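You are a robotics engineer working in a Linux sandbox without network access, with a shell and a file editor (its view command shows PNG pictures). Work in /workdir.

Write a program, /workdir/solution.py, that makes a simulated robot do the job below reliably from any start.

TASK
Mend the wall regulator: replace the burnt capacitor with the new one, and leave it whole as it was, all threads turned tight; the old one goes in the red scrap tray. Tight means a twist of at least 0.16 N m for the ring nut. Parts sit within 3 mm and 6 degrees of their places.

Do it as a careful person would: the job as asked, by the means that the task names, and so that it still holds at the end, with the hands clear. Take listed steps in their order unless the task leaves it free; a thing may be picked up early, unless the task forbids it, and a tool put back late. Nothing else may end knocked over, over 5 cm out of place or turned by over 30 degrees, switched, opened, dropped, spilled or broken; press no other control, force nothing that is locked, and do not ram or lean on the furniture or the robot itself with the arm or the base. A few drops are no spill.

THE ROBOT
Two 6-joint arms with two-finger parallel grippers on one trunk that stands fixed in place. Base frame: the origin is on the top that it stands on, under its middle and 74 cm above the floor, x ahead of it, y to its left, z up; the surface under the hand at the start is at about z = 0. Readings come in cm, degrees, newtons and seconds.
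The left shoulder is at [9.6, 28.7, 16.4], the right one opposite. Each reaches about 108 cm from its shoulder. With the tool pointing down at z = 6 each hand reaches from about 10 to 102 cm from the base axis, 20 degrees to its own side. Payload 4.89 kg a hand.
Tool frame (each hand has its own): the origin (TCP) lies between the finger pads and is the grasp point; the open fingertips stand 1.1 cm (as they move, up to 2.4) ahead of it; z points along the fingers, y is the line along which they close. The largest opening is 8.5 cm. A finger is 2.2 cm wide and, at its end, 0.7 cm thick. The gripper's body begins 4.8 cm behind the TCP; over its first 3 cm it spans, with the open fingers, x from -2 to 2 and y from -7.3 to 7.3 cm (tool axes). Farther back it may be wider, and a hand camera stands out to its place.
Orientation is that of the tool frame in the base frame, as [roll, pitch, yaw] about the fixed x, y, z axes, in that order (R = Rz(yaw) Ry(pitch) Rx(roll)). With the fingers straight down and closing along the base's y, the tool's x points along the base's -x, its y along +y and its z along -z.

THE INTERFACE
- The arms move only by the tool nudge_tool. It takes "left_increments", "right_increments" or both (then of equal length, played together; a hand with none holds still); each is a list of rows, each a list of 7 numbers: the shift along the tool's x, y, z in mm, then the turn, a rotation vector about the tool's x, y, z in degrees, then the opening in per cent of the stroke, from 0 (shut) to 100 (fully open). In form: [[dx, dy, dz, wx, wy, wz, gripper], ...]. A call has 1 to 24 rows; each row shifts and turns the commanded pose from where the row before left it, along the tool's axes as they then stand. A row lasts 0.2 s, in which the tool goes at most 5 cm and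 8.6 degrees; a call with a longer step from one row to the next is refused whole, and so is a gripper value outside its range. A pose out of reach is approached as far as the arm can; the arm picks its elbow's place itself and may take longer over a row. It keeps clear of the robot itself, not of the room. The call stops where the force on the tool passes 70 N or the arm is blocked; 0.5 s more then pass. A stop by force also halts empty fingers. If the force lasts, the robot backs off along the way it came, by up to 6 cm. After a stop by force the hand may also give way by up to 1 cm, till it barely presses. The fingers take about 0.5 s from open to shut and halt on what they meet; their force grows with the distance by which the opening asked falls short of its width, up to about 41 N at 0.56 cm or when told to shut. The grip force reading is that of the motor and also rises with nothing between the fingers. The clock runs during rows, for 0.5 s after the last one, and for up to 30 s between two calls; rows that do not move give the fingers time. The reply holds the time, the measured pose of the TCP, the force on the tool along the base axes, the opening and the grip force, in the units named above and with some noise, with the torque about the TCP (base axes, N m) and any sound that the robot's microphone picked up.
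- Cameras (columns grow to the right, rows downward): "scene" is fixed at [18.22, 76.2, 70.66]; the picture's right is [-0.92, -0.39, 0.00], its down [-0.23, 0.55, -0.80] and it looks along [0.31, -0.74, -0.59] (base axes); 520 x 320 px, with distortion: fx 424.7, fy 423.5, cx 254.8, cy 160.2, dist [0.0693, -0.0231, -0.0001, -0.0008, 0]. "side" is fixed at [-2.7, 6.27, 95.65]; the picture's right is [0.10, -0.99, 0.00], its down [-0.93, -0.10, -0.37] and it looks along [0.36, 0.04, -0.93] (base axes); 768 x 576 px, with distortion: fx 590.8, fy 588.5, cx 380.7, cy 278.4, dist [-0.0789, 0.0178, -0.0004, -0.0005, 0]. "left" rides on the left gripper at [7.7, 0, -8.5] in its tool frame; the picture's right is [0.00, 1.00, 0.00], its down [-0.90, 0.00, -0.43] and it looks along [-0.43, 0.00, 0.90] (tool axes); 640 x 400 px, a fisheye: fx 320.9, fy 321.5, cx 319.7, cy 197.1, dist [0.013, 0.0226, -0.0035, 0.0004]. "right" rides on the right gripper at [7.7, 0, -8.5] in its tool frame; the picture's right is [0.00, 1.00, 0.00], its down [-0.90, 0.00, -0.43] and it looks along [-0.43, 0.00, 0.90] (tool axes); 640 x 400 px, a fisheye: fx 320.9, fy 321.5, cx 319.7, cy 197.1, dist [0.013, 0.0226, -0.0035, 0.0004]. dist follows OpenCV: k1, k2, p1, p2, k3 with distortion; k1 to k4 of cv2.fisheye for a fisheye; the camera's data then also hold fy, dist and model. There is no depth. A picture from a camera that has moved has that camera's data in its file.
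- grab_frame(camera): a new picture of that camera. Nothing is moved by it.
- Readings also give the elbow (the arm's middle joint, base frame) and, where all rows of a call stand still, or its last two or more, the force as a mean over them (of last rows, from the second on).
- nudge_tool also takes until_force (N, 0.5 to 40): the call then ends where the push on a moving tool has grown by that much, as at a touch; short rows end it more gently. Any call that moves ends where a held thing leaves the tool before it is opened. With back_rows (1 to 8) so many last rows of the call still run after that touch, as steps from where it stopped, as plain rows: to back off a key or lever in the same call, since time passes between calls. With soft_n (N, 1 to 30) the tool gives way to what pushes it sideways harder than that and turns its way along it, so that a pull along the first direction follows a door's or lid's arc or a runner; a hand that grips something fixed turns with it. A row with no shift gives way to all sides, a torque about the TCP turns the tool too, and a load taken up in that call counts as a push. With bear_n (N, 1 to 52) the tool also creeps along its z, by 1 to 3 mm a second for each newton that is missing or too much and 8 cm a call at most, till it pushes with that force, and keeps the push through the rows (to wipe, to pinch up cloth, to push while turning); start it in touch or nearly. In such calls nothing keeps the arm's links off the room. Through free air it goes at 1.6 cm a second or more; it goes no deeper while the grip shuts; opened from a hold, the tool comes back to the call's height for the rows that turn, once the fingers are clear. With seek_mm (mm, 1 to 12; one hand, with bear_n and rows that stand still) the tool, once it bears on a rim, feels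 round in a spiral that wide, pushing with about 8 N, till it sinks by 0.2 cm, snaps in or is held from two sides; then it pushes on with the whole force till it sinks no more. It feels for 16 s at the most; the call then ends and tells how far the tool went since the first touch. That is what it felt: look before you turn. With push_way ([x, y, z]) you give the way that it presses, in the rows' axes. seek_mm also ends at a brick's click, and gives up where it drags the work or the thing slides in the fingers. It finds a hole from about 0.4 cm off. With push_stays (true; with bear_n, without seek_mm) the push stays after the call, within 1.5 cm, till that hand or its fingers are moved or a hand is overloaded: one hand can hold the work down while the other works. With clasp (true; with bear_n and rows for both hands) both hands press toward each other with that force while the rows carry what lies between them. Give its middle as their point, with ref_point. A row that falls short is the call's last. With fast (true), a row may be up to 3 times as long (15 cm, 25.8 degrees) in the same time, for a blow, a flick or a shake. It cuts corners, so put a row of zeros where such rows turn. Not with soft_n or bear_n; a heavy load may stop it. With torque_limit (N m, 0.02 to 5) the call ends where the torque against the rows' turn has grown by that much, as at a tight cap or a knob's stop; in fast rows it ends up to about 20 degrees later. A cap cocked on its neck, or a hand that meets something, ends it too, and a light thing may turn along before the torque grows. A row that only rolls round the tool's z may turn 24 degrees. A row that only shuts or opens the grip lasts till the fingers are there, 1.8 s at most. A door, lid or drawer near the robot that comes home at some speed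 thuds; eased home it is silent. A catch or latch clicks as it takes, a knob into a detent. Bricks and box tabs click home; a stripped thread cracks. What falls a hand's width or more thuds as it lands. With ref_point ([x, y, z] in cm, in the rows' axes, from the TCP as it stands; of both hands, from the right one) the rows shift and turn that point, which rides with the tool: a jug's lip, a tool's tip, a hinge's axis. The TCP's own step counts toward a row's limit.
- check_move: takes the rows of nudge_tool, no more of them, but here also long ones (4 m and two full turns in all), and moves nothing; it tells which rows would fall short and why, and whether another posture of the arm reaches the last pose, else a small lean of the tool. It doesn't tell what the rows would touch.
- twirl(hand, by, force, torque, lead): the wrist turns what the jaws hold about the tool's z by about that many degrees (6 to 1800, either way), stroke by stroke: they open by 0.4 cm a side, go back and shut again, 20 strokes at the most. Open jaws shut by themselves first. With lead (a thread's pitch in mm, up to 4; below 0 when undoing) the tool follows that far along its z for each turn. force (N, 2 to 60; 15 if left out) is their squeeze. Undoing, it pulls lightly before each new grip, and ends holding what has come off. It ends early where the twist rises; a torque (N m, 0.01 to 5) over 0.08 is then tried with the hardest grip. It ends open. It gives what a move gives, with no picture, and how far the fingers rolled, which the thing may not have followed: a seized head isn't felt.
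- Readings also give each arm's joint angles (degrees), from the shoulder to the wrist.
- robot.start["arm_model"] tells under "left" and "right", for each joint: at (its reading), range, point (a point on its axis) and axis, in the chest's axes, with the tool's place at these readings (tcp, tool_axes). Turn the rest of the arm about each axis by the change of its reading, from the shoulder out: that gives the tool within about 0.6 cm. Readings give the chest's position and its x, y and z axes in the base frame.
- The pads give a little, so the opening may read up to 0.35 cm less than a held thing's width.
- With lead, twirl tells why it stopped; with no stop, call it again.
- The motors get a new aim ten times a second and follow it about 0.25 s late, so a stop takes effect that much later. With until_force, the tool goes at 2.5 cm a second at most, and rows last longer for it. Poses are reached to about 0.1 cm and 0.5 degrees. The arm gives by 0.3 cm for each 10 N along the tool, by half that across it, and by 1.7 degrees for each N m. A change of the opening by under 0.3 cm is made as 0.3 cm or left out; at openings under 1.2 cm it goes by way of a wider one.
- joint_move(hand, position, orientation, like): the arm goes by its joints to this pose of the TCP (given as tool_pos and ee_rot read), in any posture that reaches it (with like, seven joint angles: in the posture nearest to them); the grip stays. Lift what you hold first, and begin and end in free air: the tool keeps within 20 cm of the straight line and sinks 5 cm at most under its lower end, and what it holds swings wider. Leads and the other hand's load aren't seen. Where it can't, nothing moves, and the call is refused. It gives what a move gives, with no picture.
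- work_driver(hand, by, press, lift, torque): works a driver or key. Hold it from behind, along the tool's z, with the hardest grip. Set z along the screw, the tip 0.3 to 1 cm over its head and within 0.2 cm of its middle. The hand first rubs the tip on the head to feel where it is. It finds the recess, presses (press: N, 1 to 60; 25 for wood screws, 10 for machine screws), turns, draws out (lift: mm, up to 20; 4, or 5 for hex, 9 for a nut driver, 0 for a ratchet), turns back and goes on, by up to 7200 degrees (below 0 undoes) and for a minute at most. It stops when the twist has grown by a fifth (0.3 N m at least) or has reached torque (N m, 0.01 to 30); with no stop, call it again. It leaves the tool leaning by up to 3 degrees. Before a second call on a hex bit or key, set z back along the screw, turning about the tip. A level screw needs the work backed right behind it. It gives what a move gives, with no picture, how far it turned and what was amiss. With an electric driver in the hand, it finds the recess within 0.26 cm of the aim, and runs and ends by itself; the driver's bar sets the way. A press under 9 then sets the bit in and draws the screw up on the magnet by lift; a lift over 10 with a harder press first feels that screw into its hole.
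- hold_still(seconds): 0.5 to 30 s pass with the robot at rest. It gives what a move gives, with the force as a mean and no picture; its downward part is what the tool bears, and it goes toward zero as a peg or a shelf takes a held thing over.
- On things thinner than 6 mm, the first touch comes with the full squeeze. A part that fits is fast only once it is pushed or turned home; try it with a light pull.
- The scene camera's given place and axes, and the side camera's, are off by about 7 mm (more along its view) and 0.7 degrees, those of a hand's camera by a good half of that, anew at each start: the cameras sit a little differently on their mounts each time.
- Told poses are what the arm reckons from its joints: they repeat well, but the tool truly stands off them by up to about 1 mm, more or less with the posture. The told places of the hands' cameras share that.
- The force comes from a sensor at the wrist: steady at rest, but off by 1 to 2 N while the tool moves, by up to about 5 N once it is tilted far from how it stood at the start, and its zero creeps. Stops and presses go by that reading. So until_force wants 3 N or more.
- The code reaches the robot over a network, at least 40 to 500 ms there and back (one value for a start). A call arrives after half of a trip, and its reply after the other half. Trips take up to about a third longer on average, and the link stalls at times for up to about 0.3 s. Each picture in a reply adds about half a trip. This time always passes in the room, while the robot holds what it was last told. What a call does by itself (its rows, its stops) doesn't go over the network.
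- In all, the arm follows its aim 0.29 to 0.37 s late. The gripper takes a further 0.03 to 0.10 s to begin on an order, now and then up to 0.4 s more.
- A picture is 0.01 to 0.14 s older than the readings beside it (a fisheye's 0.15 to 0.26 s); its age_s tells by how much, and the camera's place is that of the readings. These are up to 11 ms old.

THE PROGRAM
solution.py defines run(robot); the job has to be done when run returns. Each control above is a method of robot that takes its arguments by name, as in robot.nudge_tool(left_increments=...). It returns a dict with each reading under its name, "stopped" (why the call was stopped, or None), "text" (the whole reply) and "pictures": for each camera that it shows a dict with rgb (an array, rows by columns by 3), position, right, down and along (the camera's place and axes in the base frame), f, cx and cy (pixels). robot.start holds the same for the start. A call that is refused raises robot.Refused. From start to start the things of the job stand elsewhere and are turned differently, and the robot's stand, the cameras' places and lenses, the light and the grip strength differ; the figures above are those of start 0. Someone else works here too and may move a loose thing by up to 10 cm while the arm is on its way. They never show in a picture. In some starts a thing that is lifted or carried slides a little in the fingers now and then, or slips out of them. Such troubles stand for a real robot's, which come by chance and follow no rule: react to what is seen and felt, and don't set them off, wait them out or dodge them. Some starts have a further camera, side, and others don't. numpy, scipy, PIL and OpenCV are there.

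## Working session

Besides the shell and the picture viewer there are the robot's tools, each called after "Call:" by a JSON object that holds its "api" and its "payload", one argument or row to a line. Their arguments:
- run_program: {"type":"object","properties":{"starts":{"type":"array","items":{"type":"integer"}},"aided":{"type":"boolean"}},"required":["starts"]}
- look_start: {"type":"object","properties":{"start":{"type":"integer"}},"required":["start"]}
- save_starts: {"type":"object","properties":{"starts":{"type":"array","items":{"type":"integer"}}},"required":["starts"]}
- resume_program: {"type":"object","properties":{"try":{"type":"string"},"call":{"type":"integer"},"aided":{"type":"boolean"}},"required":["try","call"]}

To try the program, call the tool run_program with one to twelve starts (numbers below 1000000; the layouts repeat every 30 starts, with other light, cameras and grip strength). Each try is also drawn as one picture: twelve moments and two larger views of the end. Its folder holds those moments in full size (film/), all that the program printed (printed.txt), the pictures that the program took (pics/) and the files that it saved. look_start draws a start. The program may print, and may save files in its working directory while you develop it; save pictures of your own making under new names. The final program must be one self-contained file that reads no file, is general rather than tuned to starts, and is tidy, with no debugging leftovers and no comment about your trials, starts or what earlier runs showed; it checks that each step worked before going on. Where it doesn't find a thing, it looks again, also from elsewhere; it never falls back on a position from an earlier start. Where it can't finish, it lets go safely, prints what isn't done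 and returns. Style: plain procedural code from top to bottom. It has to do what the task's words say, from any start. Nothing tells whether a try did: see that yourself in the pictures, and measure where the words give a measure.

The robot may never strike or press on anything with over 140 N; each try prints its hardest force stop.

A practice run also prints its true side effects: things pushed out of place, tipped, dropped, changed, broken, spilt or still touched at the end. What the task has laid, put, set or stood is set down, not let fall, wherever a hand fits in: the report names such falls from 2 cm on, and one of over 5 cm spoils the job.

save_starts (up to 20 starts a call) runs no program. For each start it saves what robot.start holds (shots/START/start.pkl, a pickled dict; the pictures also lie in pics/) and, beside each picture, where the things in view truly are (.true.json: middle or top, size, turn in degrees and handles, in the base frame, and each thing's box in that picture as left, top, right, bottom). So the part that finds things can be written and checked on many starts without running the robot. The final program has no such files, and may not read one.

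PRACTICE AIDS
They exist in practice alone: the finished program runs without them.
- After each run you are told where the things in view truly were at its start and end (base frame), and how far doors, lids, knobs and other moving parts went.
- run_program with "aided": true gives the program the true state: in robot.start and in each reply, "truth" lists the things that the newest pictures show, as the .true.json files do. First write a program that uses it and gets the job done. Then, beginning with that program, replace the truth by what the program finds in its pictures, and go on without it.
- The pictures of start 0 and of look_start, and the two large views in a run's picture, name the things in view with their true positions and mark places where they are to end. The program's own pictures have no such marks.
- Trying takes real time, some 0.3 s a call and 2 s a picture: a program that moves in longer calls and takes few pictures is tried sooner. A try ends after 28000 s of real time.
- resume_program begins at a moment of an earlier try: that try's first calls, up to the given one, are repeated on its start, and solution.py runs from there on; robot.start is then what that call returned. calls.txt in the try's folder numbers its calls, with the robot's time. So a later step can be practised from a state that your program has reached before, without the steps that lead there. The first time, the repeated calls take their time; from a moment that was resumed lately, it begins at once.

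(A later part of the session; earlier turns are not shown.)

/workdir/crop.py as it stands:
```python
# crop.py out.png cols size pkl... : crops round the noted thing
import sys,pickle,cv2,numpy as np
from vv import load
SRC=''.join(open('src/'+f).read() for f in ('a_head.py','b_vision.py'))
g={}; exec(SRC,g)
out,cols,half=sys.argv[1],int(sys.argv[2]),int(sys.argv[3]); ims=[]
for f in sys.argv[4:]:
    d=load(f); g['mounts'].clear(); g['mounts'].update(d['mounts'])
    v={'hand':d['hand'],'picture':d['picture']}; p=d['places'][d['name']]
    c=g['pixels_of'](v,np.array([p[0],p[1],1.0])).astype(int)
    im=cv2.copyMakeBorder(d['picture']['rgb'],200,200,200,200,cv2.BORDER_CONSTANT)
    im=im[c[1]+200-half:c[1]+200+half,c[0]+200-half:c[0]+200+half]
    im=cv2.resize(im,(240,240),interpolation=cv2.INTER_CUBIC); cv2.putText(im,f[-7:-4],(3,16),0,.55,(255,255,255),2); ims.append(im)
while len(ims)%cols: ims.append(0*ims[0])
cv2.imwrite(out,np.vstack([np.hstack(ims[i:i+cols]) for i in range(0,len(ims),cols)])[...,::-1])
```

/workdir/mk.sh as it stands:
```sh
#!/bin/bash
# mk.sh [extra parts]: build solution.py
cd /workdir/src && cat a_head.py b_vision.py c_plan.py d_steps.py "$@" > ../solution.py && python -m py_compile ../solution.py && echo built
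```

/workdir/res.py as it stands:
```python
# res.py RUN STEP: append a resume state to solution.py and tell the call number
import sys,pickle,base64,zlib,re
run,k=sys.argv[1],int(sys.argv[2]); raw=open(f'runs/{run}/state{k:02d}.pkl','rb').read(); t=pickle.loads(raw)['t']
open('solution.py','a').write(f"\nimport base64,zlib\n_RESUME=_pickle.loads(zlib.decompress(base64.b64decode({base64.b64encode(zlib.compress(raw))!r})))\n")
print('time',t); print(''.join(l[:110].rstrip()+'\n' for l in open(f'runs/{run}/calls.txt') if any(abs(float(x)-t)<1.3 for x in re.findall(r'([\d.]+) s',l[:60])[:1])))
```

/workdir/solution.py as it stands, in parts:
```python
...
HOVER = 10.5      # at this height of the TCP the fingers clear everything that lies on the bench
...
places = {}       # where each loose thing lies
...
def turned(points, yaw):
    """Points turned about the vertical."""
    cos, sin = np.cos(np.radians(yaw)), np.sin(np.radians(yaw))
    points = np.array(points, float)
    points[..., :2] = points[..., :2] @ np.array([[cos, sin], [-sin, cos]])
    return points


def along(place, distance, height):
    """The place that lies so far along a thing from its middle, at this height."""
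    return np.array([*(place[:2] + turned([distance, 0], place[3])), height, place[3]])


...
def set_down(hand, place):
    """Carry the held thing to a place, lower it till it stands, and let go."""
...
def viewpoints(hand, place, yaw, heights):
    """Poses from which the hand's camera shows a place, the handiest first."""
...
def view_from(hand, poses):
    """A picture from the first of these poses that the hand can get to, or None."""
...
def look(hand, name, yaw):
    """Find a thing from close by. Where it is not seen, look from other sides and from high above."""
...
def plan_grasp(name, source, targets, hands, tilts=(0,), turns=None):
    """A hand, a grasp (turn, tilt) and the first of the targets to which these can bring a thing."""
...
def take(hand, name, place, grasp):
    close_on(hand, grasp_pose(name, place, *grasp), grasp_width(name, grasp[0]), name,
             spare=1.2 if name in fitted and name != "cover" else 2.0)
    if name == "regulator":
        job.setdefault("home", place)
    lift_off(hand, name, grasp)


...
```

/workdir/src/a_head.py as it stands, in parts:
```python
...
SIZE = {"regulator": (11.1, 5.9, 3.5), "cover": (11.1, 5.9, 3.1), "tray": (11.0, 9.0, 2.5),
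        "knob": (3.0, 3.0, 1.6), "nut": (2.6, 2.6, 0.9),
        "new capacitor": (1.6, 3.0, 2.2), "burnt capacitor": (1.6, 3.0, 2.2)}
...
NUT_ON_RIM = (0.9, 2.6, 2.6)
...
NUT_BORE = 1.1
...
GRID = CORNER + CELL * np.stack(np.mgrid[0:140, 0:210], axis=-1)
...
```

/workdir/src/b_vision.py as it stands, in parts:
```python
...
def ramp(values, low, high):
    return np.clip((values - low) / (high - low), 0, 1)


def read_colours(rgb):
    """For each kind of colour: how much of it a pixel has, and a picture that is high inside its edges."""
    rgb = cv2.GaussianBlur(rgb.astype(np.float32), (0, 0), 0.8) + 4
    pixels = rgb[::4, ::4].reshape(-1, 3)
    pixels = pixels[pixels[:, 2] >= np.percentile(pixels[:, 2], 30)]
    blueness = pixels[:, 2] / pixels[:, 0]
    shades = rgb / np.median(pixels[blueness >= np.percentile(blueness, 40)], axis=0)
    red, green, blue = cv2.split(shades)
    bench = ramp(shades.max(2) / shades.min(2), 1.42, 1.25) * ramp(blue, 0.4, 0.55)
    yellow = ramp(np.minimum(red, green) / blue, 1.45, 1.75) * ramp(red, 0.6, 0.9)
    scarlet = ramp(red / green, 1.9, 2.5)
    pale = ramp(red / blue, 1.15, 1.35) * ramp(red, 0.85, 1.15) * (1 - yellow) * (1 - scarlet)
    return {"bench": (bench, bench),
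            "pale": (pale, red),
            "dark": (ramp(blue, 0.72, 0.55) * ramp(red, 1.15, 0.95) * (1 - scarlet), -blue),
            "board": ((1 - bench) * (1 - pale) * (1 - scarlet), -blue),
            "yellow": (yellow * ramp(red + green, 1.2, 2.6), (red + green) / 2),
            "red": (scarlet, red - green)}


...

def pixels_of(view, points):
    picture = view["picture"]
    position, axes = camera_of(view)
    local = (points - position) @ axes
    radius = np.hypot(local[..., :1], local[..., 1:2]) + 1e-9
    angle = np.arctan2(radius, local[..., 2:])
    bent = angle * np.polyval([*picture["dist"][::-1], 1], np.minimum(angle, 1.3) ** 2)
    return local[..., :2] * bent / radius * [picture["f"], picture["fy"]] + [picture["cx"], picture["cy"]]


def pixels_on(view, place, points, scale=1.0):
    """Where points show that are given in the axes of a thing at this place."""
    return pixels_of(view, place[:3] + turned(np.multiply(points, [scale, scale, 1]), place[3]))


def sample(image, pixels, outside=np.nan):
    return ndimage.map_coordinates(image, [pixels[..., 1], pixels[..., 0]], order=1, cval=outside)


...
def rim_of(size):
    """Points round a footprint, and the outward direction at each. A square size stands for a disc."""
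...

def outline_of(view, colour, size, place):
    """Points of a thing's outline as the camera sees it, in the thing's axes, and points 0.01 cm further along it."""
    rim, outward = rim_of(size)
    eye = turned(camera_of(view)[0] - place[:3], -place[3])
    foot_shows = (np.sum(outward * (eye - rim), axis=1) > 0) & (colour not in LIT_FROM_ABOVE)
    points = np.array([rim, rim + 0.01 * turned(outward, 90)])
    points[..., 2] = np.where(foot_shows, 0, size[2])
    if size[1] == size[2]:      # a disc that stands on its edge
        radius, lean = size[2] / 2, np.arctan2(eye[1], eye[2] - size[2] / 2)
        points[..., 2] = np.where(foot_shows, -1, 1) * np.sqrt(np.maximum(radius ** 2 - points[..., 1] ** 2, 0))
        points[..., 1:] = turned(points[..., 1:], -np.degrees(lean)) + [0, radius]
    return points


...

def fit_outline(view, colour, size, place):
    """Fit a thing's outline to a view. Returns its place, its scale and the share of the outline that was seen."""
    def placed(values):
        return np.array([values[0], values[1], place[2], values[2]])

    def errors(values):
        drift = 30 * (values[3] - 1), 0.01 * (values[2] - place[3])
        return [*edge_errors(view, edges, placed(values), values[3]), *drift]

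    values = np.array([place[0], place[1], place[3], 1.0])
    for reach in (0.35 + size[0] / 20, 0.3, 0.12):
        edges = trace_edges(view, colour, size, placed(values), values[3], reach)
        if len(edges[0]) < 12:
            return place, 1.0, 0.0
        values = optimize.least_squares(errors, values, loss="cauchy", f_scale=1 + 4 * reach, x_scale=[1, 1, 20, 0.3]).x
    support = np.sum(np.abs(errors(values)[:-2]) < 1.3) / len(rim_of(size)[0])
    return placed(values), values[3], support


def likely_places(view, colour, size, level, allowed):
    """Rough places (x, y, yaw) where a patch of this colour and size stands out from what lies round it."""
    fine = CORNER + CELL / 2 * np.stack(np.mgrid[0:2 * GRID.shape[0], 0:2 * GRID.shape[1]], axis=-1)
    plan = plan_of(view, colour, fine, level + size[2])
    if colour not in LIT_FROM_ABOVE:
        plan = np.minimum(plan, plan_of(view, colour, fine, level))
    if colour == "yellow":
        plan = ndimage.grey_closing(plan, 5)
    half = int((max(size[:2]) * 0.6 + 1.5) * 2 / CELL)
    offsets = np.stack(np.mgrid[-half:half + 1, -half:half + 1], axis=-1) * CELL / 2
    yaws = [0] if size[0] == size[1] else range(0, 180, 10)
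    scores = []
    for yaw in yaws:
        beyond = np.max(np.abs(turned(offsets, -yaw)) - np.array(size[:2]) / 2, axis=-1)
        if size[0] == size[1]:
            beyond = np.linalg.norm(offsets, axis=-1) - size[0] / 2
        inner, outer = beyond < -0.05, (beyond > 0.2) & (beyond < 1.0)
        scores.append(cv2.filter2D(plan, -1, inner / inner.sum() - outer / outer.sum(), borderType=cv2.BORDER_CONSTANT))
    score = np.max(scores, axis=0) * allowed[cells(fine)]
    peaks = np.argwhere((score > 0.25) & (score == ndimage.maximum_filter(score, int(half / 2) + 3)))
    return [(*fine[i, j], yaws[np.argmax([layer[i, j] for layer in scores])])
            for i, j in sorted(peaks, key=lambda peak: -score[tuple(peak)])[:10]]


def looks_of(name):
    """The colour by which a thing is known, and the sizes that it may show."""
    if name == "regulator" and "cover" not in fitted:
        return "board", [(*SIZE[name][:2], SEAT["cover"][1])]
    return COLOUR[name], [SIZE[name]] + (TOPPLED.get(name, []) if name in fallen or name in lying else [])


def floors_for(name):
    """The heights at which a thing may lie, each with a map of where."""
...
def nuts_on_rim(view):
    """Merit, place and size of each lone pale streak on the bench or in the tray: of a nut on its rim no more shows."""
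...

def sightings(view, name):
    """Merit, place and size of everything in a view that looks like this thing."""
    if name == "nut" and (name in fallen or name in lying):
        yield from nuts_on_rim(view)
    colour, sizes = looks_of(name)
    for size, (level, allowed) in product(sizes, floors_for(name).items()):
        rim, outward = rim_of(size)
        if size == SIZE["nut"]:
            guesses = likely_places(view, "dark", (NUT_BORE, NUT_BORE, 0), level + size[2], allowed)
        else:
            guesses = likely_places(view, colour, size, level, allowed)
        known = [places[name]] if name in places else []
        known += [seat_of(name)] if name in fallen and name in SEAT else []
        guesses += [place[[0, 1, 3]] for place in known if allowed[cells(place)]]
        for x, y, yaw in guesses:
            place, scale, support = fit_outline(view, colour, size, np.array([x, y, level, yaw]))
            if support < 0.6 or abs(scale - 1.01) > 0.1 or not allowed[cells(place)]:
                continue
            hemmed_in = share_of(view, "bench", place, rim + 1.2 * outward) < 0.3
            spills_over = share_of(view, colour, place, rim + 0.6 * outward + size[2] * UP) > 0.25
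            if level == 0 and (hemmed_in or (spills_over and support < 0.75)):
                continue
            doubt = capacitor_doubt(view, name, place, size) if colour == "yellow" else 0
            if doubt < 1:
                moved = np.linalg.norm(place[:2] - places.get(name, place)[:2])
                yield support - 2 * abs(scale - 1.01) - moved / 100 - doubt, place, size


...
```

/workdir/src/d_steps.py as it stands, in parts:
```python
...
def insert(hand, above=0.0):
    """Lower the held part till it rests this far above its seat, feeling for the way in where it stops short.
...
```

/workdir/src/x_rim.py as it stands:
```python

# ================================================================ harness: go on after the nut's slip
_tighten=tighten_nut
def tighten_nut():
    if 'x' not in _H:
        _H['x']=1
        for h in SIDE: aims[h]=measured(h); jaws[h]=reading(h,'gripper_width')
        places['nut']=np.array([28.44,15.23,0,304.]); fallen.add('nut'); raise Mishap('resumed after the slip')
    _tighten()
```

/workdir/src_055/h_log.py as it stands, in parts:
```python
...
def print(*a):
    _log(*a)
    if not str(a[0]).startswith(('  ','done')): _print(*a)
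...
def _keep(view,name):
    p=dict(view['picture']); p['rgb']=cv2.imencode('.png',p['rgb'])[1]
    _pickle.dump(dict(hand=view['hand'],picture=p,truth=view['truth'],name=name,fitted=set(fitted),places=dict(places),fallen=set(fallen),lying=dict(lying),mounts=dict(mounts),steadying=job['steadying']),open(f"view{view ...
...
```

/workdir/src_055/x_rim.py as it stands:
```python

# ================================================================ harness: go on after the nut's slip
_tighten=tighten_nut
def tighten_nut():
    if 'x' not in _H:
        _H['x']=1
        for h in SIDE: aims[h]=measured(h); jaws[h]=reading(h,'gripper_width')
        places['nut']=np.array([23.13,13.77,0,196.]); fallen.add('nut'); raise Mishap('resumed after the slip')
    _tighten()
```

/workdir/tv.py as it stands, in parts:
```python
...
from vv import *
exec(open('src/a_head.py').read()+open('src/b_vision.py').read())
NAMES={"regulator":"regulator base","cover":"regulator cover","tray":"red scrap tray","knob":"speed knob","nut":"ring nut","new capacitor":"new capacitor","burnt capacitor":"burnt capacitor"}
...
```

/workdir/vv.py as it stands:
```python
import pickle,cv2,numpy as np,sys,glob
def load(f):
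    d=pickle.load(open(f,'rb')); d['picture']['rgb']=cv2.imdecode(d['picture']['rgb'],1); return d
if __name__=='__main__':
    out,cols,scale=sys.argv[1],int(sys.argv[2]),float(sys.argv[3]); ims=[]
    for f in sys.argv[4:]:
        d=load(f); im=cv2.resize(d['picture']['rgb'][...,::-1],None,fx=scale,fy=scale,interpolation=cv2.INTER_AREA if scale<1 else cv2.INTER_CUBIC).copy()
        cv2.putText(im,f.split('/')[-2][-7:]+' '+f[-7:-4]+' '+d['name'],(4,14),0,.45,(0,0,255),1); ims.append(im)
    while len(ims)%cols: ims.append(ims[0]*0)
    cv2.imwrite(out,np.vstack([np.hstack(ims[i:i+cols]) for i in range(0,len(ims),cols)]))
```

```bash
cd /workdir && head -75 runs/057_start203/log.txt | cut -c1-175
```

```text
tighten the ring nut: resumed after the slip
      t437 r set_jaws<let_go<free_hands n1 [28.46, 15.24, 6.18, 304.1, -0.1] F [-0.5, 0.1, 0.2] Tz 0.01 w 1.6 0.1  
      t439 r glide<let_go<free_hands n3 [28.42, 15.23, 10.49, 304.1, -0.1] F [0.2, -0.1, -0.3] Tz -0.02 w 1.6 0.0  
      t441 l glide<let_go<free_hands n4 [34.65, 28.99, 10.22, 73.2, 38.0] F [0.9, 1.9, -0.6] Tz -0.09 w 5.88 0.1  
      t445 l glide<rest<make_way_for n16 [45.88, 28.57, 46.03, 180.0, 0.2] F [0.1, 0.2, -0.1] Tz -0.01 w 5.88 0.1  
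      t447 r glide<view_from<look n4 [26.97, 17.31, 10.46, 304.1, -0.1] F [0.1, -0.1, -0.1] Tz -0.01 w 8.51 0.0  
   view 1 nut [27.27, 15.92, 0.4, -153.99] (0.9, 2.6, 2.6) ('truth', [27.2, 15.9, 1.7], 116.0, 90)
      t453 r glide<rest<make_way_for n17 [46.03, -28.49, 46.05, 179.8, -0.3] F [-0.3, 0.7, -0.1] Tz 0.0 w 8.51 0.0  
      t459 r glide<view_from<look n17 [29.52, 17.07, 10.52, 205.8, -0.1] F [0.1, -0.3, 0.5] Tz 0.01 w 8.51 0.1  
   view 2 nut [27.1, 16.16, 0.4, -152.65] (0.9, 2.6, 2.6) ('truth', [27.2, 15.9, 1.7], 116.0, 90)
      t463 r glide<travel<close_on n4 [27.73, 16.43, 10.61, 207.53, -20.0] F [-0.2, 0.6, 0.2] Tz 0.02 w 4.0 0.0  
      t467 r feel_down<close_on<take n8 [27.59, 16.47, 3.36, 207.53, -20.1] F [-0.3, 0.6, 0.8] Tz 0.04 w 4.0 0.1  
      t469 r set_jaws<pinch<close_on n1 [27.59, 16.47, 3.36, 207.53, -20.1] F [-0.3, 0.7, 1.0] Tz 0.03 w 2.6 42.5  
      t472 r glide<carry<set_down n4 [27.6, 16.44, 8.24, 207.57, -20.1] F [-0.7, 0.5, -0.2] Tz 0.02 w 2.6 42.8  
      t475 r glide<carry<set_down n11 [13.08, 11.52, 7.26, 180.17, -20.0] F [-0.5, 0.7, -0.6] Tz 0.04 w 2.6 42.7  
      t479 r feel_down<set_down<bring n13 [13.13, 11.55, 2.95, 180.17, -20.0] F [-0.5, 0.3, 1.5] Tz 0.02 w 2.55 42.7 STOP stopped in row 13 (right hand): the force on the tool
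      t481 r set_jaws<let_go<set_down n1 [13.12, 11.54, 2.94, 179.9, -20.0] F [-0.6, 0.9, 0.2] Tz 0.04 w 4.12 0.2  
      t482 r glide<let_go<set_down n4 [13.12, 11.54, 10.46, 179.87, -19.9] F [-0.8, 0.6, -0.2] Tz 0.04 w 4.12 0.1  
      t485 r glide<view_from<look n6 [15.0, 11.48, 10.54, 179.9, -0.0] F [-0.2, 0.5, 0.3] Tz 0.0 w 8.51 0.0  
   view 3 nut [12.6, 12.19, 0.0, -179.42] (0.9, 2.6, 2.6) ('truth', [12.5, 12.1, 1.3], 91.0, 90)
      t490 r glide<rest<make_way_for n15 [45.83, -28.63, 46.01, 179.9, -0.1] F [0.1, 0.2, -0.1] Tz 0.0 w 8.51 0.1  
      t493 l glide<travel<close_on n13 [14.32, 12.26, 10.5, 180.64, -54.8] F [0.8, -0.2, -1.8] Tz 0.02 w 4.17 0.0  
      t498 l feel_down<close_on<roll_over n9 [14.39, 12.15, 2.46, 180.7, -54.8] F [0.5, -0.6, -1.6] Tz -0.02 w 4.17 0.1  
      t499 l set_jaws<pinch<close_on n1 [14.39, 12.15, 2.47, 180.7, -54.7] F [0.4, -0.6, -1.5] Tz -0.03 w 2.6 43.4  
      t503 l glide<roll_over<put_right n13 [11.42, 12.14, 3.94, 180.54, 35.0] F [-0.3, 1.0, 0.6] Tz -0.08 w 2.6 42.7  
      t505 l feel_down<roll_over<put_right n8 [11.44, 12.11, 2.59, 180.54, 35.0] F [-1.2, 1.0, 2.8] Tz -0.06 w 2.6 42.9 STOP stopped in row 7 (left hand): the force on the too
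      t506 l set_jaws<roll_over<put_right n1 [11.44, 12.11, 2.59, 180.6, 35.0] F [-0.2, 0.9, 0.7] Tz -0.07 w 3.75 0.0  
      t508 l glide<let_go<roll_over n4 [11.38, 12.12, 10.51, 180.54, 34.9] F [-0.2, 1.2, 0.3] Tz -0.11 w 3.75 0.0  
      t512 l glide<rest<make_way_for n13 [45.89, 28.54, 46.06, 179.7, 0.2] F [0.0, 0.3, 0.1] Tz -0.01 w 3.75 0.1  
      t516 r glide<view_from<look n17 [15.06, 12.09, 10.33, 179.8, -0.0] F [0.1, -0.3, 0.9] Tz 0.01 w 8.51 0.1  
   view 4 nut [12.57, 12.16, 0.0, -179.42]  ('truth', [12.6, 12.0, 0.5], 148.0, 0)
      t521 r glide<view_from<look n13 [34.43, 27.71, 10.33, 253.4, -0.3] F [-0.2, 0.1, 0.6] Tz 0.01 w 8.51 0.0  
   view 5 regulator [33.68, 25.6, 0.0, -106.61]  ('truth', [33.7, 25.4, 2.8], -106.0, 0)
      t526 r glide<rest<make_way_for n17 [45.87, -28.61, 45.95, 180.1, -0.1] F [-0.4, 0.0, 0.2] Tz -0.01 w 8.51 0.0  
      t530 l glide<travel<close_on n16 [34.62, 29.01, 10.6, 73.3, 37.9] F [0.7, 1.8, -0.4] Tz -0.04 w 7.48 0.0  
      t534 l feel_down<close_on<steady n8 [34.66, 29.01, 2.78, 73.4, 38.0] F [0.5, 1.6, -0.3] Tz -0.02 w 7.48 0.0  
      t537 l set_jaws<pinch<close_on n1 [34.67, 29.02, 2.81, 73.5, 37.9] F [0.6, 1.7, -0.2] Tz -0.04 w 5.88 43.0  
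      t538 l steady<steady_for_nut<tighten_nut n3 [34.68, 29.03, 2.8, 73.5, 38.0] F [-0.9, 0.5, 7.7] Tz -0.04 w 5.88 42.7  
      t543 r glide<view_from<look n19 [34.47, 27.93, 10.32, 253.4, -0.2] F [0.1, -0.4, 0.4] Tz 0.01 w 8.51 0.0  
   view 6 regulator [33.67, 25.57, 0.0, -106.51]  ('truth', [33.7, 25.4, 2.8], -106.0, 0)
      t547 r glide<view_from<look n9 [17.75, 9.35, 10.4, 210.5, -0.2] F [0.4, 0.5, 0.1] Tz 0.0 w 8.51 0.1  
   view 7 nut [12.6, 12.17, 0.0, -179.42]  ('truth', [12.6, 12.0, 0.5], 148.0, 0)
      t550 r glide<travel<close_on n3 [12.64, 12.16, 10.39, 210.5, -0.2] F [0.2, 0.1, 0.2] Tz 0.0 w 4.59 0.1  
      t554 r feel_down<close_on<take n8 [12.63, 12.18, 2.61, 210.6, -0.2] F [-0.2, 0.2, 0.9] Tz 0.01 w 4.59 0.1  
      t556 r set_jaws<pinch<close_on n1 [12.71, 12.18, 2.6, 210.6, 0.1] F [-0.2, 0.4, 0.6] Tz 0.0 w 2.6 42.4  
      t558 r glide<carry<insert n1 [12.78, 12.15, 3.5, 210.6, 0.1] F [-0.4, 0.1, -0.2] Tz -0.01 w 2.6 42.7  
      t563 r glide<carry<insert n18 [33.12, 23.43, 9.19, 337.4, -0.2] F [-0.6, 0.0, 0.3] Tz 0.01 w 2.6 42.9  
      t566 r feel_down<insert<start_nut n12 [33.07, 23.42, 7.2, 337.4, -0.2] F [-0.5, 0.2, 1.0] Tz 0.02 w 2.6 43.0 STOP stopped in row 12 (right hand): the force on the tool c
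      t568 r wind<tighten_nut<tighten_nut n7 [33.12, 23.36, 7.15, 169.4, 0.3] F [2.4, -1.1, 0.1] Tz 0.01 w 2.6 42.5  
      t572 r regrip_nut<tighten_nut<tighten_nut n11 [33.1, 23.35, 6.96, 337.4, -0.1] F [-0.9, -3.5, 1.4] Tz 0.0 w 2.52 43.1  
      t575 r wind<tighten_nut<tighten_nut n7 [33.1, 23.37, 6.9, 169.3, -0.1] F [-0.3, -3.5, 0.9] Tz 0.03 w 2.52 43.2  
      t579 r regrip_nut<tighten_nut<tighten_nut n11 [33.09, 23.34, 6.93, 337.7, -0.0] F [-0.6, -2.6, 0.8] Tz 0.02 w 2.6 42.9  
      t581 r wind<tighten_nut<tighten_nut n7 [33.09, 23.36, 6.86, 169.9, -0.1] F [-0.3, -0.7, 0.4] Tz 0.04 w 2.6 43.4  
      t585 r regrip_nut<tighten_nut<tighten_nut n10 [33.06, 23.36, 6.84, 337.4, -0.0] F [-1.1, -2.4, 0.9] Tz 0.03 w 2.55 43.6  
      t588 r wind<tighten_nut<tighten_nut n7 [33.11, 23.37, 6.77, 169.1, -0.1] F [-0.6, -3.6, 0.8] Tz 0.03 w 2.55 42.7  
      t592 r regrip_nut<tighten_nut<tighten_nut n11 [33.1, 23.35, 6.82, 337.6, -0.1] F [-1.3, -2.2, 0.7] Tz -0.01 w 2.55 43.4  
      t594 r wind<tighten_nut<tighten_nut n7 [33.09, 23.37, 6.75, 169.9, -0.1] F [-0.4, -1.0, 2.8] Tz 0.04 w 2.55 42.7  
      t598 r regrip_nut<tighten_nut<tighten_nut n10 [33.07, 23.39, 6.74, 337.2, -0.0] F [-1.3, -2.9, 1.2] Tz 0.02 w 2.6 43.2  
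      t600 r wind<tighten_nut<tighten_nut n7 [33.13, 23.36, 6.66, 169.3, -0.1] F [0.0, -4.0, 2.6] Tz 0.02 w 2.6 43.1  
      t605 r regrip_nut<tighten_nut<tighten_nut n11 [33.08, 23.38, 6.65, 337.6, 0.1] F [-1.2, -2.5, 1.0] Tz 0.02 w 2.52 42.8  
      t607 r wind<tighten_nut<tighten_nut n7 [33.13, 23.38, 6.56, 169.3, 0.1] F [-0.7, -3.8, 1.3] Tz 0.03 w 2.52 42.6  
      t611 r regrip_nut<tighten_nut<tighten_nut n11 [33.1, 23.38, 6.56, 337.7, -0.2] F [-1.2, -2.1, 0.3] Tz 0.03 w 2.6 42.4  
      t614 r wind<tighten_nut<tighten_nut n7 [33.1, 23.38, 6.53, 169.5, -0.1] F [-0.6, -3.5, 1.0] Tz 0.02 w 2.6 42.2  
      t617 r regrip_nut<tighten_nut<tighten_nut n10 [33.09, 23.36, 6.55, 337.4, 0.0] F [-0.7, -1.6, 0.6] Tz 0.03 w 2.55 43.0  
      t620 r wind<tighten_nut<tighten_nut n7 [33.11, 23.38, 6.48, 169.4, 0.0] F [-0.9, -4.7, 4.1] Tz 0.03 w 2.55 42.6  
      t624 r regrip_nut<tighten_nut<tighten_nut n11 [33.06, 23.37, 6.42, 337.6, 0.1] F [-1.4, -2.7, 1.0] Tz 0.02 w 2.55 42.7  
      t626 r wind<tighten_nut<tighten_nut n7 [33.11, 23.37, 6.33, 169.5, 0.1] F [-1.0, -4.0, 0.8] Tz 0.03 w 2.55 43.1  
      t630 r regrip_nut<tighten_nut<tighten_nut n10 [33.09, 23.37, 6.36, 337.7, 0.2] F [-1.0, -2.6, 0.9] Tz 0.02 w 2.6 43.1  
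      t633 r wind<tighten_nut<tighten_nut n7 [33.11, 23.36, 6.29, 169.7, -0.1] F [-0.7, -4.3, 2.6] Tz 0.03 w 2.6 42.7  
      t636 r regrip_nut<tighten_nut<tighten_nut n10 [33.09, 23.4, 6.28, 337.4, 0.0] F [-0.5, -1.0, 1.2] Tz 0.03 w 2.52 42.4  
      t639 r regrip_nut<tighten_nut<tighten_nut n4 [33.08, 23.39, 6.29, 337.4, 0.0] F [-0.1, -0.6, 1.0] Tz 0.02 w 2.52 42.8  
      t648 r twirl rolled 168.0 raised 0.06 [33.11, 23.33, 6.25, 169.5, -0.1] F [-0.3, 0.0, 0.5] Tz 0.0 w 3.81 0.1  ['fingers rolled: 168.0', 'strokes: 2']
      t649 l set_jaws<steady<tighten_nut n1 [34.67, 28.98, 2.48, 73.36, 37.7] F [0.8, 2.0, -0.5] Tz -0.03 w 7.28 0.0  
      t650 l feel_down<steady<tighten_nut n1 [34.67, 29.02, 2.68, 73.41, 38.3] F [0.6, 1.6, -0.7] Tz -0.04 w 7.28 0.0  
      t652 l set_jaws<pinch<steady n1 [34.68, 29.03, 2.71, 73.41, 38.3] F [0.5, 1.8, -0.6] Tz -0.01 w 5.88 42.4  
```

View /workdir/runs/057_start203/film.png

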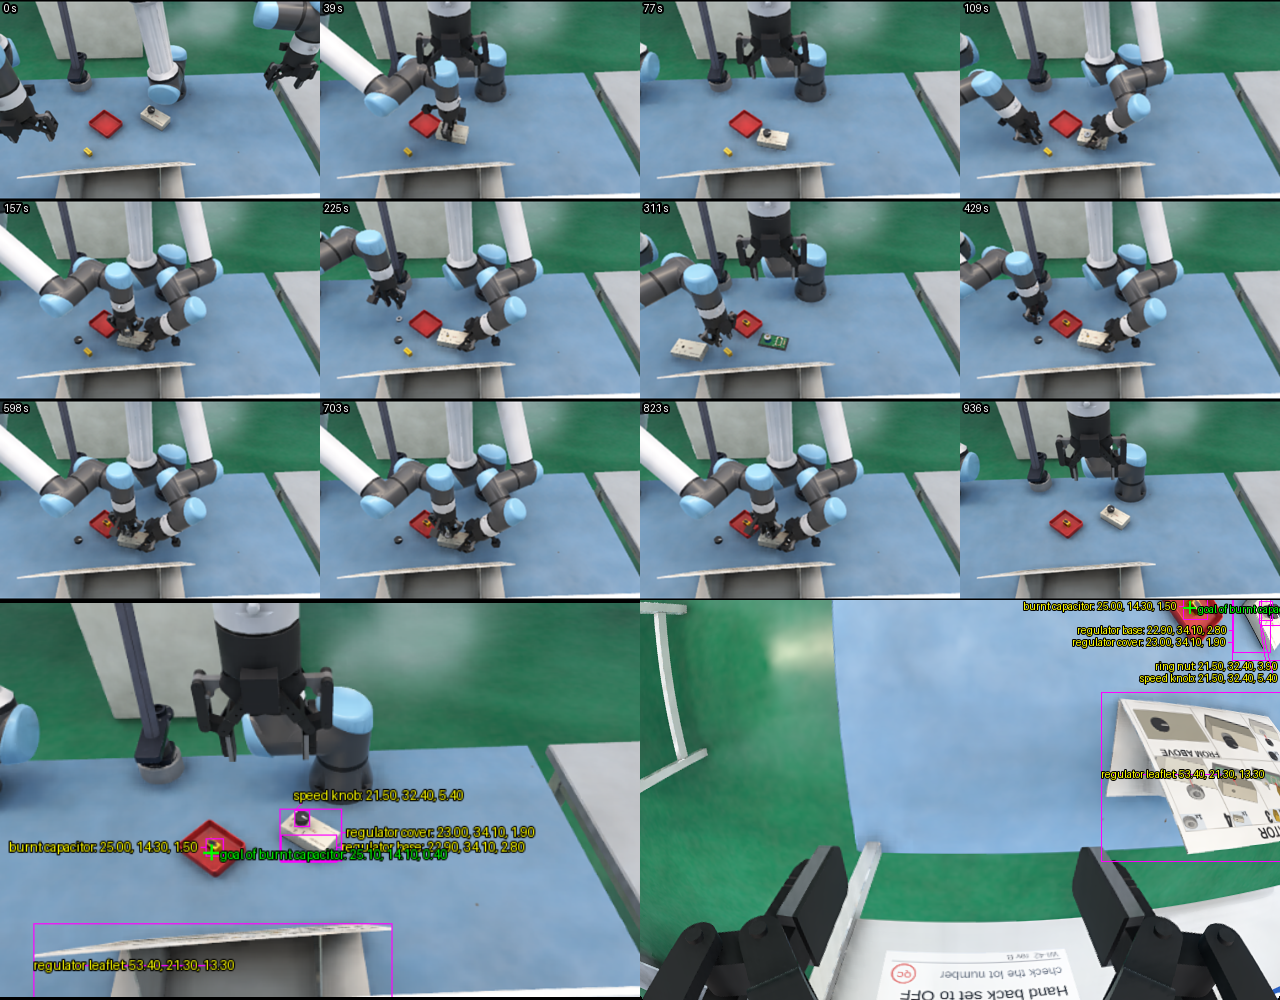

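```bash
cd /workdir && cat > src/x_top.py <<'E'

# ================================================================ harness: stand the nut on the cover and take pictures
_put_right=put_right
def put_right(name):
    if 'top' not in _H:
        _H['top']=1
        for k,(d,side,turn) in enumerate(_SPOTS):
            if k==0: look('right','nut',304)
            R=places['regulator']
            spot=along(R,d,3.5)+[*turned([0,side],R[3]),0,turn]
            p=plan_grasp('nut',places['nut'],[spot,spot+[0,0,0,180]],['right'],(0,20,-20))
            take('right','nut',places['nut'],p[1]); set_down('right',p[2])
            for t,h in ((0,HOVER),(90,HOVER),(-90,HOVER),(45,20)):
                v=view_from('right',viewpoints('right',spot,R[3]+t,(h,h+6)))
                if v: _keep(v,'nut'); print('   kept',v['n'],v['truth'].get('ring nut'))
        if _STOP: raise SystemExit
    _put_right(name)
E
./mk.sh h_log.py x_rim.py x_top.py && python res.py 056_start203 7 >/dev/null && echo "_SPOTS=[(-2.6,0.3,20),(-1.0,-1.0,80),(-3.6,0.8,-40)]; _STOP=1" >> solution.py
```

```text
built
```

Call:
{"api": "resume_program", "payload": {
  "try": "056_start203",
  "call": 196,
  "aided": true
}}

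```text
start 203: the program ran to its end; ended at 580 s after 78 calls; force stops 0; side effects: none; picture: runs/058_start203/film.png
truly, at the start (base frame, cm): regulator base middle [23.4, 34.2, 2.8], turned -130.0 degrees; new capacitor middle [37.9, 8.6, 1.1], turned 137.0 degrees; regulator cover middle [23.4, 34.2, 1.9], turned -130.0 degrees; ring nut middle [22.0, 32.5, 3.9], turned -130.0 degrees; speed knob middle [22.0, 32.5, 5.4], turned -130.0 degrees; red scrap tray top [25.0, 13.9, 0.4], turned -131.0 degrees; regulator leaflet middle [53.4, 21.3, 13.3], turned -88.0 degrees; scrap tray middle [25.0, 13.9, 1.3], turned -131.0 degrees
truly, at the end (base frame, cm): regulator base middle [33.7, 25.4, 2.8], turned -106.0 degrees; regulator cover middle [33.7, 25.4, 2.0], turned -106.0 degrees; ring nut middle [35.4, 28.7, 4.8], turned 123.0 degrees; speed knob middle [32.0, 4.0, 0.8], turned -105.0 degrees; burnt capacitor middle [24.9, 14.2, 1.5], turned 139.0 degrees; red scrap tray top [25.0, 13.9, 0.4], turned -131.0 degrees; regulator leaflet middle [53.4, 21.3, 13.3], turned -88.0 degrees; scrap tray middle [25.0, 13.9, 1.3], turned -131.0 degrees
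tighten the ring nut: resumed after the slip
real seconds 126 cpu 3
```

```bash
cd /workdir && grep kept runs/058_start203/log.txt | cut -c1-130; python crop.py v/t.png 4 110 $(ls runs/058_start203/view*.pkl | tail -12)
```

```text
   kept 2 {'name': 'ring nut', 'centre': [34.7, 27.8, 4.8], 'size': [2.6, 2.6, 0.9], 'yaw': -179.0, 'tilt': 90, 'foot_top_z': [3.3
   kept 3 {'name': 'ring nut', 'centre': [34.7, 27.8, 4.8], 'size': [2.6, 2.6, 0.9], 'yaw': -179.0, 'tilt': 90, 'foot_top_z': [3.3
   kept 4 {'name': 'ring nut', 'centre': [34.7, 27.8, 4.8], 'size': [2.6, 2.6, 0.9], 'yaw': -179.0, 'tilt': 90, 'foot_top_z': [3.3
   kept 5 {'name': 'ring nut', 'centre': [34.7, 27.8, 4.8], 'size': [2.6, 2.6, 0.9], 'yaw': -179.0, 'tilt': 90, 'foot_top_z': [3.3
   kept 6 {'name': 'ring nut', 'centre': [33.0, 26.6, 4.8], 'size': [2.6, 2.6, 0.9], 'yaw': -118.0, 'tilt': 90, 'foot_top_z': [3.2
   kept 7 {'name': 'ring nut', 'centre': [33.0, 26.6, 4.8], 'size': [2.6, 2.6, 0.9], 'yaw': -118.0, 'tilt': 90, 'foot_top_z': [3.2
   kept 8 {'name': 'ring nut', 'centre': [33.0, 26.6, 4.8], 'size': [2.6, 2.6, 0.9], 'yaw': -118.0, 'tilt': 90, 'foot_top_z': [3.2
   kept 9 {'name': 'ring nut', 'centre': [33.0, 26.6, 4.8], 'size': [2.6, 2.6, 0.9], 'yaw': -118.0, 'tilt': 90, 'foot_top_z': [3.2
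   kept 10 {'name': 'ring nut', 'centre': [35.4, 28.7, 4.8], 'size': [2.6, 2.6, 0.9], 'yaw': 123.0, 'tilt': 90, 'foot_top_z': [3.2
   kept 11 {'name': 'ring nut', 'centre': [35.4, 28.7, 4.8], 'size': [2.6, 2.6, 0.9], 'yaw': 123.0, 'tilt': 90, 'foot_top_z': [3.2
   kept 12 {'name': 'ring nut', 'centre': [35.4, 28.7, 4.8], 'size': [2.6, 2.6, 0.9], 'yaw': 123.0, 'tilt': 90, 'foot_top_z': [3.2
   kept 13 {'name': 'ring nut', 'centre': [35.4, 28.7, 4.8], 'size': [2.6, 2.6, 0.9], 'yaw': 123.0, 'tilt': 90, 'foot_top_z': [3.2
```

View /workdir/v/t.png

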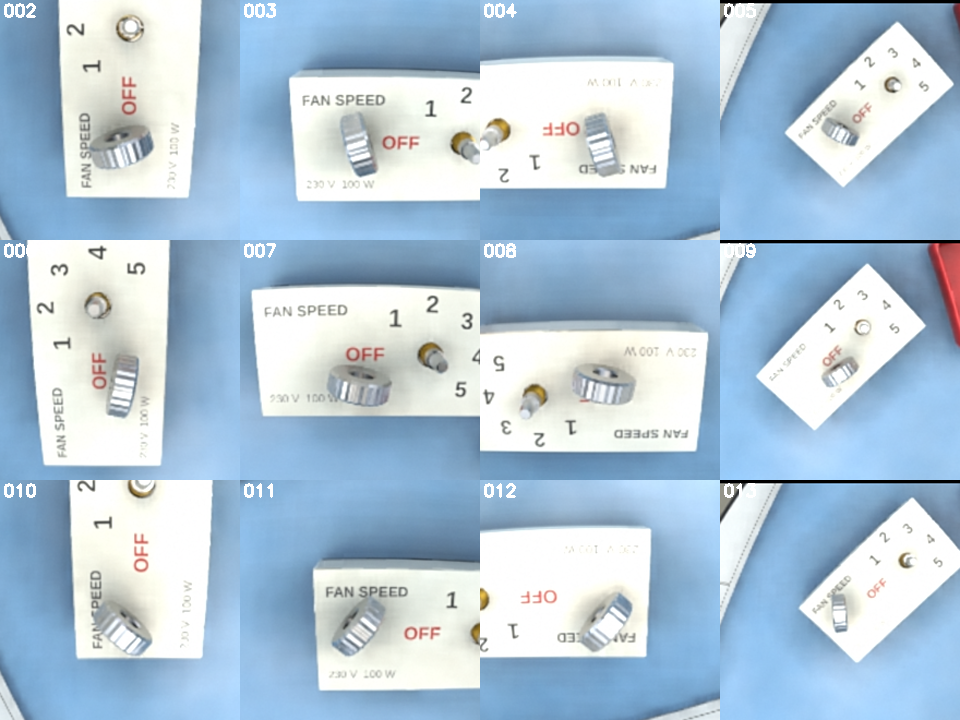

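```bash
cd /workdir && python - <<'E'
p='src/b_vision.py'; s=open(p).read()
s=s.replace('''            "board": (''','''            "grey": (ramp(red / cv2.dilate(red, np.ones((61, 61))), 0.9, 0.7), -red),
            "board": (''')
old=s[s.index('def sightings('):s.index('        rim, outward = rim_of(size)\n        if size == SIZE["nut"]:')]
new='''def sightings(view, name):
    """Merit, place and size of everything in a view that looks like this thing."""
    colour, sizes = looks_of(name)
    floors = floors_for(name).items()
    cases = list(product([colour], sizes, floors))
    if name == "nut" and (name in fallen or name in lying):
        yield from nuts_on_rim(view)
        cases += [("grey", NUT_ON_RIM, (level, allowed)) for level, allowed in floors if 3 < level < 4]
    for colour, size, (level, allowed) in cases:
'''
s=s.replace(old,new)
open(p,'w').write(s)
E
cat > tr2.py <<'E'
import sys,numpy as np,cv2
from vv import load
g={}; exec(''.join(open('src/'+f).read() for f in ('a_head.py','b_vision.py')),g)
for f in sys.argv[1:]:
    d=load(f)
    for k in('places','lying','mounts'): g[k].clear(); g[k].update(d[k])
    for k in('fitted','fallen'): g[k].clear(); g[k].update(d[k])
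    if 'nut' in g['fitted'] or 'regulator' not in g['places']: continue
    g['fallen'].add('nut'); t=d['truth'].get('ring nut')
    g['places']['nut']=g['seat_of']('nut')*[1,1,0,1]+[1,1,0,0]
    v={'hand':d['hand'],'picture':d['picture'],**g['read_colours'](d['picture']['rgb'])}
    S=sorted(g['sightings'](v,'nut'),key=lambda s:-s[0])
    print(f[-20:-4],(t['centre'],(t['yaw']+90)%180) if t else '',[(round(float(m),2),[*p[:3].round(2).tolist(),int(p[3]%180)],s[0]) for m,p,s in S[:3]])
E
python tr2.py $(ls runs/058_start203/view*.pkl | tail -12)
```

```text
start203/view002 ([34.7, 27.8, 4.8], 91.0) []
start203/view003 ([34.7, 27.8, 4.8], 91.0) []
start203/view004 ([34.7, 27.8, 4.8], 91.0) []
start203/view005 ([34.7, 27.8, 4.8], 91.0) [(0.89, [34.75, 27.94, 3.5, 90], 0.9)]
start203/view006 ([33.0, 26.6, 4.8], 152.0) []
start203/view007 ([33.0, 26.6, 4.8], 152.0) []
start203/view008 ([33.0, 26.6, 4.8], 152.0) [(0.88, [33.05, 26.77, 3.5, 151], 0.9)]
start203/view009 ([33.0, 26.6, 4.8], 152.0) [(0.67, [33.22, 26.52, 3.5, 22], 2.6)]
start203/view010 ([35.4, 28.7, 4.8], 33.0) []
start203/view011 ([35.4, 28.7, 4.8], 33.0) []
start203/view012 ([35.4, 28.7, 4.8], 33.0) []
start203/view013 ([35.4, 28.7, 4.8], 33.0) []
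```

```bash
cd /workdir && cat > tr3.py <<'E'
import sys,numpy as np,cv2
from vv import load
g={}; exec(''.join(open('src/'+f).read() for f in ('a_head.py','b_vision.py')),g)
ims=[]; S=g['NUT_ON_RIM']
for f in sys.argv[1:]:
    d=load(f)
    for k in('places','lying','mounts'): g[k].clear(); g[k].update(d[k])
    for k in('fitted','fallen'): g[k].clear(); g[k].update(d[k])
    t=d['truth'].get('ring nut'); true=np.array([*t['centre'][:2],3.5,t['yaw']+90])
    v={'hand':d['hand'],'picture':d['picture'],**g['read_colours'](d['picture']['rgb'])}
    al=g['floors_for']('nut')[3.5]
    a=g['likely_places'](v,'grey',S,3.5,al); b=g['likely_places'](v,'grey',(1.1,2.6,0),4.9,al)
    p,sc,sup=g['fit_outline'](v,'grey',S,true+[0,.13,0,0])
    r=lambda L:[(round(x-true[0],1),round(y-true[1],1),int(g['wrap'](w-true[3],180))) for x,y,w in L[:3]]
    print(f[-7:-4],str(r(a)).replace('np.float64',''),str(r(b)).replace('np.float64',''),'from truth',(p-true).round(2),round(sc,2),round(sup,2))
    im=np.dstack([(v['grey'][0]*255).astype(np.uint8)]*3); px=g['pixels_of'](v,true[:3]+[0,0,1.3]).astype(int)
    k=3; im=cv2.resize(im[px[1]-50:px[1]+50,px[0]-50:px[0]+50],None,fx=k,fy=k)
    for q in g['pixels_on'](v,p,g['outline_of'](v,'grey',S,p)[0],sc): cv2.circle(im,tuple(((q-px+50.5)*k).astype(int).tolist()),2,(0,0,255),-1)
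    ims.append(im)
cv2.imwrite('v/t.png',np.vstack([np.hstack(ims[i:i+4]) for i in range(0,len(ims),4)]))
E
python tr3.py $(ls runs/058_start203/view*.pkl | tail -12)
```

```text
002 [((1.5), (-5.1), 69), ((0.0), (-0.6), 29), ((-3.0), (2.4), 79)] [((-5.0), (-4.6), 69), ((-0.7), (-0.6), -81), ((1.5), (-5.1), 69)] from truth [0.04 0.11 0.   0.55] 0.98 0.92
003 [((-2.2), (-8.0), -21), ((0.3), (-0.6), -21), ((-2.2), (3.7), 69)] [((-4.0), (-1.3), 69), ((0.0), (-0.1), -1), ((-3.0), (1.7), 69)] from truth [ 0.02  0.09  0.   -0.95] 1.0 0.86
004 [((-2.2), (-8.0), -11), ((0.5), (-7.8), 69), ((-5.0), (-7.0), -31)] [((1.5), (-4.8), 79), ((0.5), (-8.3), 89), ((0.0), (0.2), 9)] from truth [ 0.07  0.1   0.   -2.49] 0.99 0.89
005 [((0.0), (-0.3), 9), ((0.5), (-8.3), 29), ((-2.2), (-8.0), -11)] [((0.0), (-0.1), -1), ((0.5), (-8.3), 29), ((-4.0), (-1.3), 69)] from truth [ 0.05  0.14  0.   -1.04] 0.97 0.97
006 [((3.2), (-3.9), 8), ((2.2), (-6.6), 8), ((-1.2), (3.6), 8)] [((2.2), (-6.6), 8), ((3.2), (-3.9), 8), ((0.0), (-1.6), 28)] from truth [ 0.03  0.14  0.   -0.66] 0.99 0.92
007 [((5.2), (2.9), 38), ((0.5), (-0.1), 8), ((2.2), (-7.1), -52)] [((0.5), (0.1), 18), ((-0.5), (4.9), -2), ((-1.2), (3.4), 8)] from truth [0.04 0.13 0.   1.23] 0.99 0.92
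008 [((0.0), (0.1), 8), ((-0.5), (-6.9), -72), ((2.2), (-7.1), -62)] [((0.0), (0.1), -2), ((3.0), (-3.9), 28), ((1.2), (4.6), -82)] from truth [ 0.05  0.17  0.   -0.5 ] 0.98 0.94
009 [((2.2), (-7.1), -2), ((-0.5), (-6.9), -82), ((0.2), (-0.4), -32)] [((0.2), (0.1), -2), ((2.2), (-7.1), -2), ((-0.5), (-6.9), -82)] from truth [ 0.02  0.17  0.   -0.25] 0.98 0.97
010 [((0.9), (-5.9), -43), ((-3.6), (1.6), -43), ((1.9), (-2.2), -53)] [((0.9), (-5.9), -53), ((-4.6), (-2.2), -53), ((-2.9), (2.8), 57)] from truth [ 0.06  0.11  0.   -0.1 ] 1.0 0.83
011 [((0.6), (-0.2), -23), ((-2.9), (-9.0), 37), ((-0.1), (-9.2), -73)] [((-3.6), (0.8), -53), ((-4.6), (-2.2), -53), ((-2.9), (2.8), -53)] from truth [0.04 0.1  0.   0.87] 0.99 0.83
012 [((-0.1), (-8.7), -53), ((-2.9), (-9.0), 47), ((0.6), (-5.9), -43)] [((0.9), (-5.7), -53), ((-0.1), (-9.2), -33), ((-5.6), (-7.7), 67)] from truth [0.07 0.12 0.   0.31] 1.0 0.89
013 [((-0.1), (-9.2), 87), ((-2.9), (-9.0), 47), ((-5.9), (-8.0), 27)] [((-0.1), (-9.2), 87), ((-2.1), (-9.0), 37), ((-4.6), (-2.2), -53)] from truth [0.05 0.13 0.   0.31] 0.99 0.89
```

View /workdir/v/t.png

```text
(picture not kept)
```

```bash
cd /workdir && python - <<'E'
p='src/b_vision.py'; s=open(p).read()
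s=s.replace('''            "grey": (ramp(red / cv2.dilate(red, np.ones((61, 61))), 0.9, 0.7), -red),
''','''            "grey": (1 - pale, -red),
''')
s=s.replace('''def looks_of(name):''','''def edged_places(view, colour, size, level, allowed):
    """Rough places (x, y, yaw) where the outline of a thing of this size would run along edges."""
    spots = np.insert(GRID[allowed], 2, level, axis=1)
    found = []
    for yaw in range(0, 180, 15) if len(spots) else ():
        rim = outline_of(view, colour, size, np.append(spots.mean(axis=0), yaw))[0]
        inside, outside = (pixels_of(view, spots[:, None] + turned(rim + shift * rim_of(size)[1], yaw))
                           for shift in (-0.3, 0.3))
        fall = np.nan_to_num(sample(view[colour][1], inside) - sample(view[colour][1], outside))
        found += zip(np.clip(fall, -0.2, 0.2).mean(axis=1), spots[:, 0], spots[:, 1], [yaw] * len(spots))
    return [guess[1:] for guess in sorted(found)[-8:]]


def looks_of(name):''')
s=s.replace('''            guesses = likely_places(view, "dark", (NUT_BORE, NUT_BORE, 0), level + size[2], allowed)
        else:
            guesses = likely_places(view, colour, size, level, allowed)
''','''            guesses = likely_places(view, "dark", (NUT_BORE, NUT_BORE, 0), level + size[2], allowed)
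        else:
            guesses = (edged_places if colour == "grey" else likely_places)(view, colour, size, level, allowed)
''')
open(p,'w').write(s)
E
time python tr2.py $(ls runs/058_start203/view*.pkl | tail -12)
```

```text
start203/view002 ([34.7, 27.8, 4.8], 91.0) [(0.83, [34.74, 27.91, 3.5, 91], 0.9), (0.83, [34.73, 27.91, 3.5, 90], 0.9), (0.83, [34.74, 27.91, 3.5, 91], 0.9)]
start203/view003 ([34.7, 27.8, 4.8], 91.0) []
start203/view004 ([34.7, 27.8, 4.8], 91.0) [(0.82, [34.77, 27.9, 3.5, 88], 0.9), (0.81, [34.77, 27.9, 3.5, 88], 0.9), (0.81, [34.77, 27.9, 3.5, 88], 0.9)]
start203/view005 ([34.7, 27.8, 4.8], 91.0) [(0.86, [34.75, 27.95, 3.5, 89], 0.9), (0.86, [34.75, 27.95, 3.5, 89], 0.9), (0.86, [34.75, 27.94, 3.5, 89], 0.9)]
start203/view006 ([33.0, 26.6, 4.8], 152.0) []
start203/view007 ([33.0, 26.6, 4.8], 152.0) [(0.84, [33.05, 26.73, 3.5, 152], 0.9), (0.82, [33.04, 26.74, 3.5, 154], 0.9), (0.82, [33.04, 26.74, 3.5, 154], 0.9)]
start203/view008 ([33.0, 26.6, 4.8], 152.0) [(0.89, [33.06, 26.77, 3.5, 152], 0.9), (0.88, [33.05, 26.77, 3.5, 151], 0.9), (0.86, [33.05, 26.77, 3.5, 150], 0.9)]
start203/view009 ([33.0, 26.6, 4.8], 152.0) [(0.88, [33.02, 26.77, 3.5, 151], 0.9), (0.88, [33.02, 26.77, 3.5, 151], 0.9), (0.88, [33.02, 26.77, 3.5, 151], 0.9)]
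start203/view010 ([35.4, 28.7, 4.8], 33.0) [(0.8, [35.47, 28.8, 3.5, 33], 0.9)]
start203/view011 ([35.4, 28.7, 4.8], 33.0) [(0.75, [35.44, 28.8, 3.5, 33], 0.9)]
start203/view012 ([35.4, 28.7, 4.8], 33.0) []
start203/view013 ([35.4, 28.7, 4.8], 33.0) []
real	0m8.388s
user	0m8.324s
sys	0m0.120s
```

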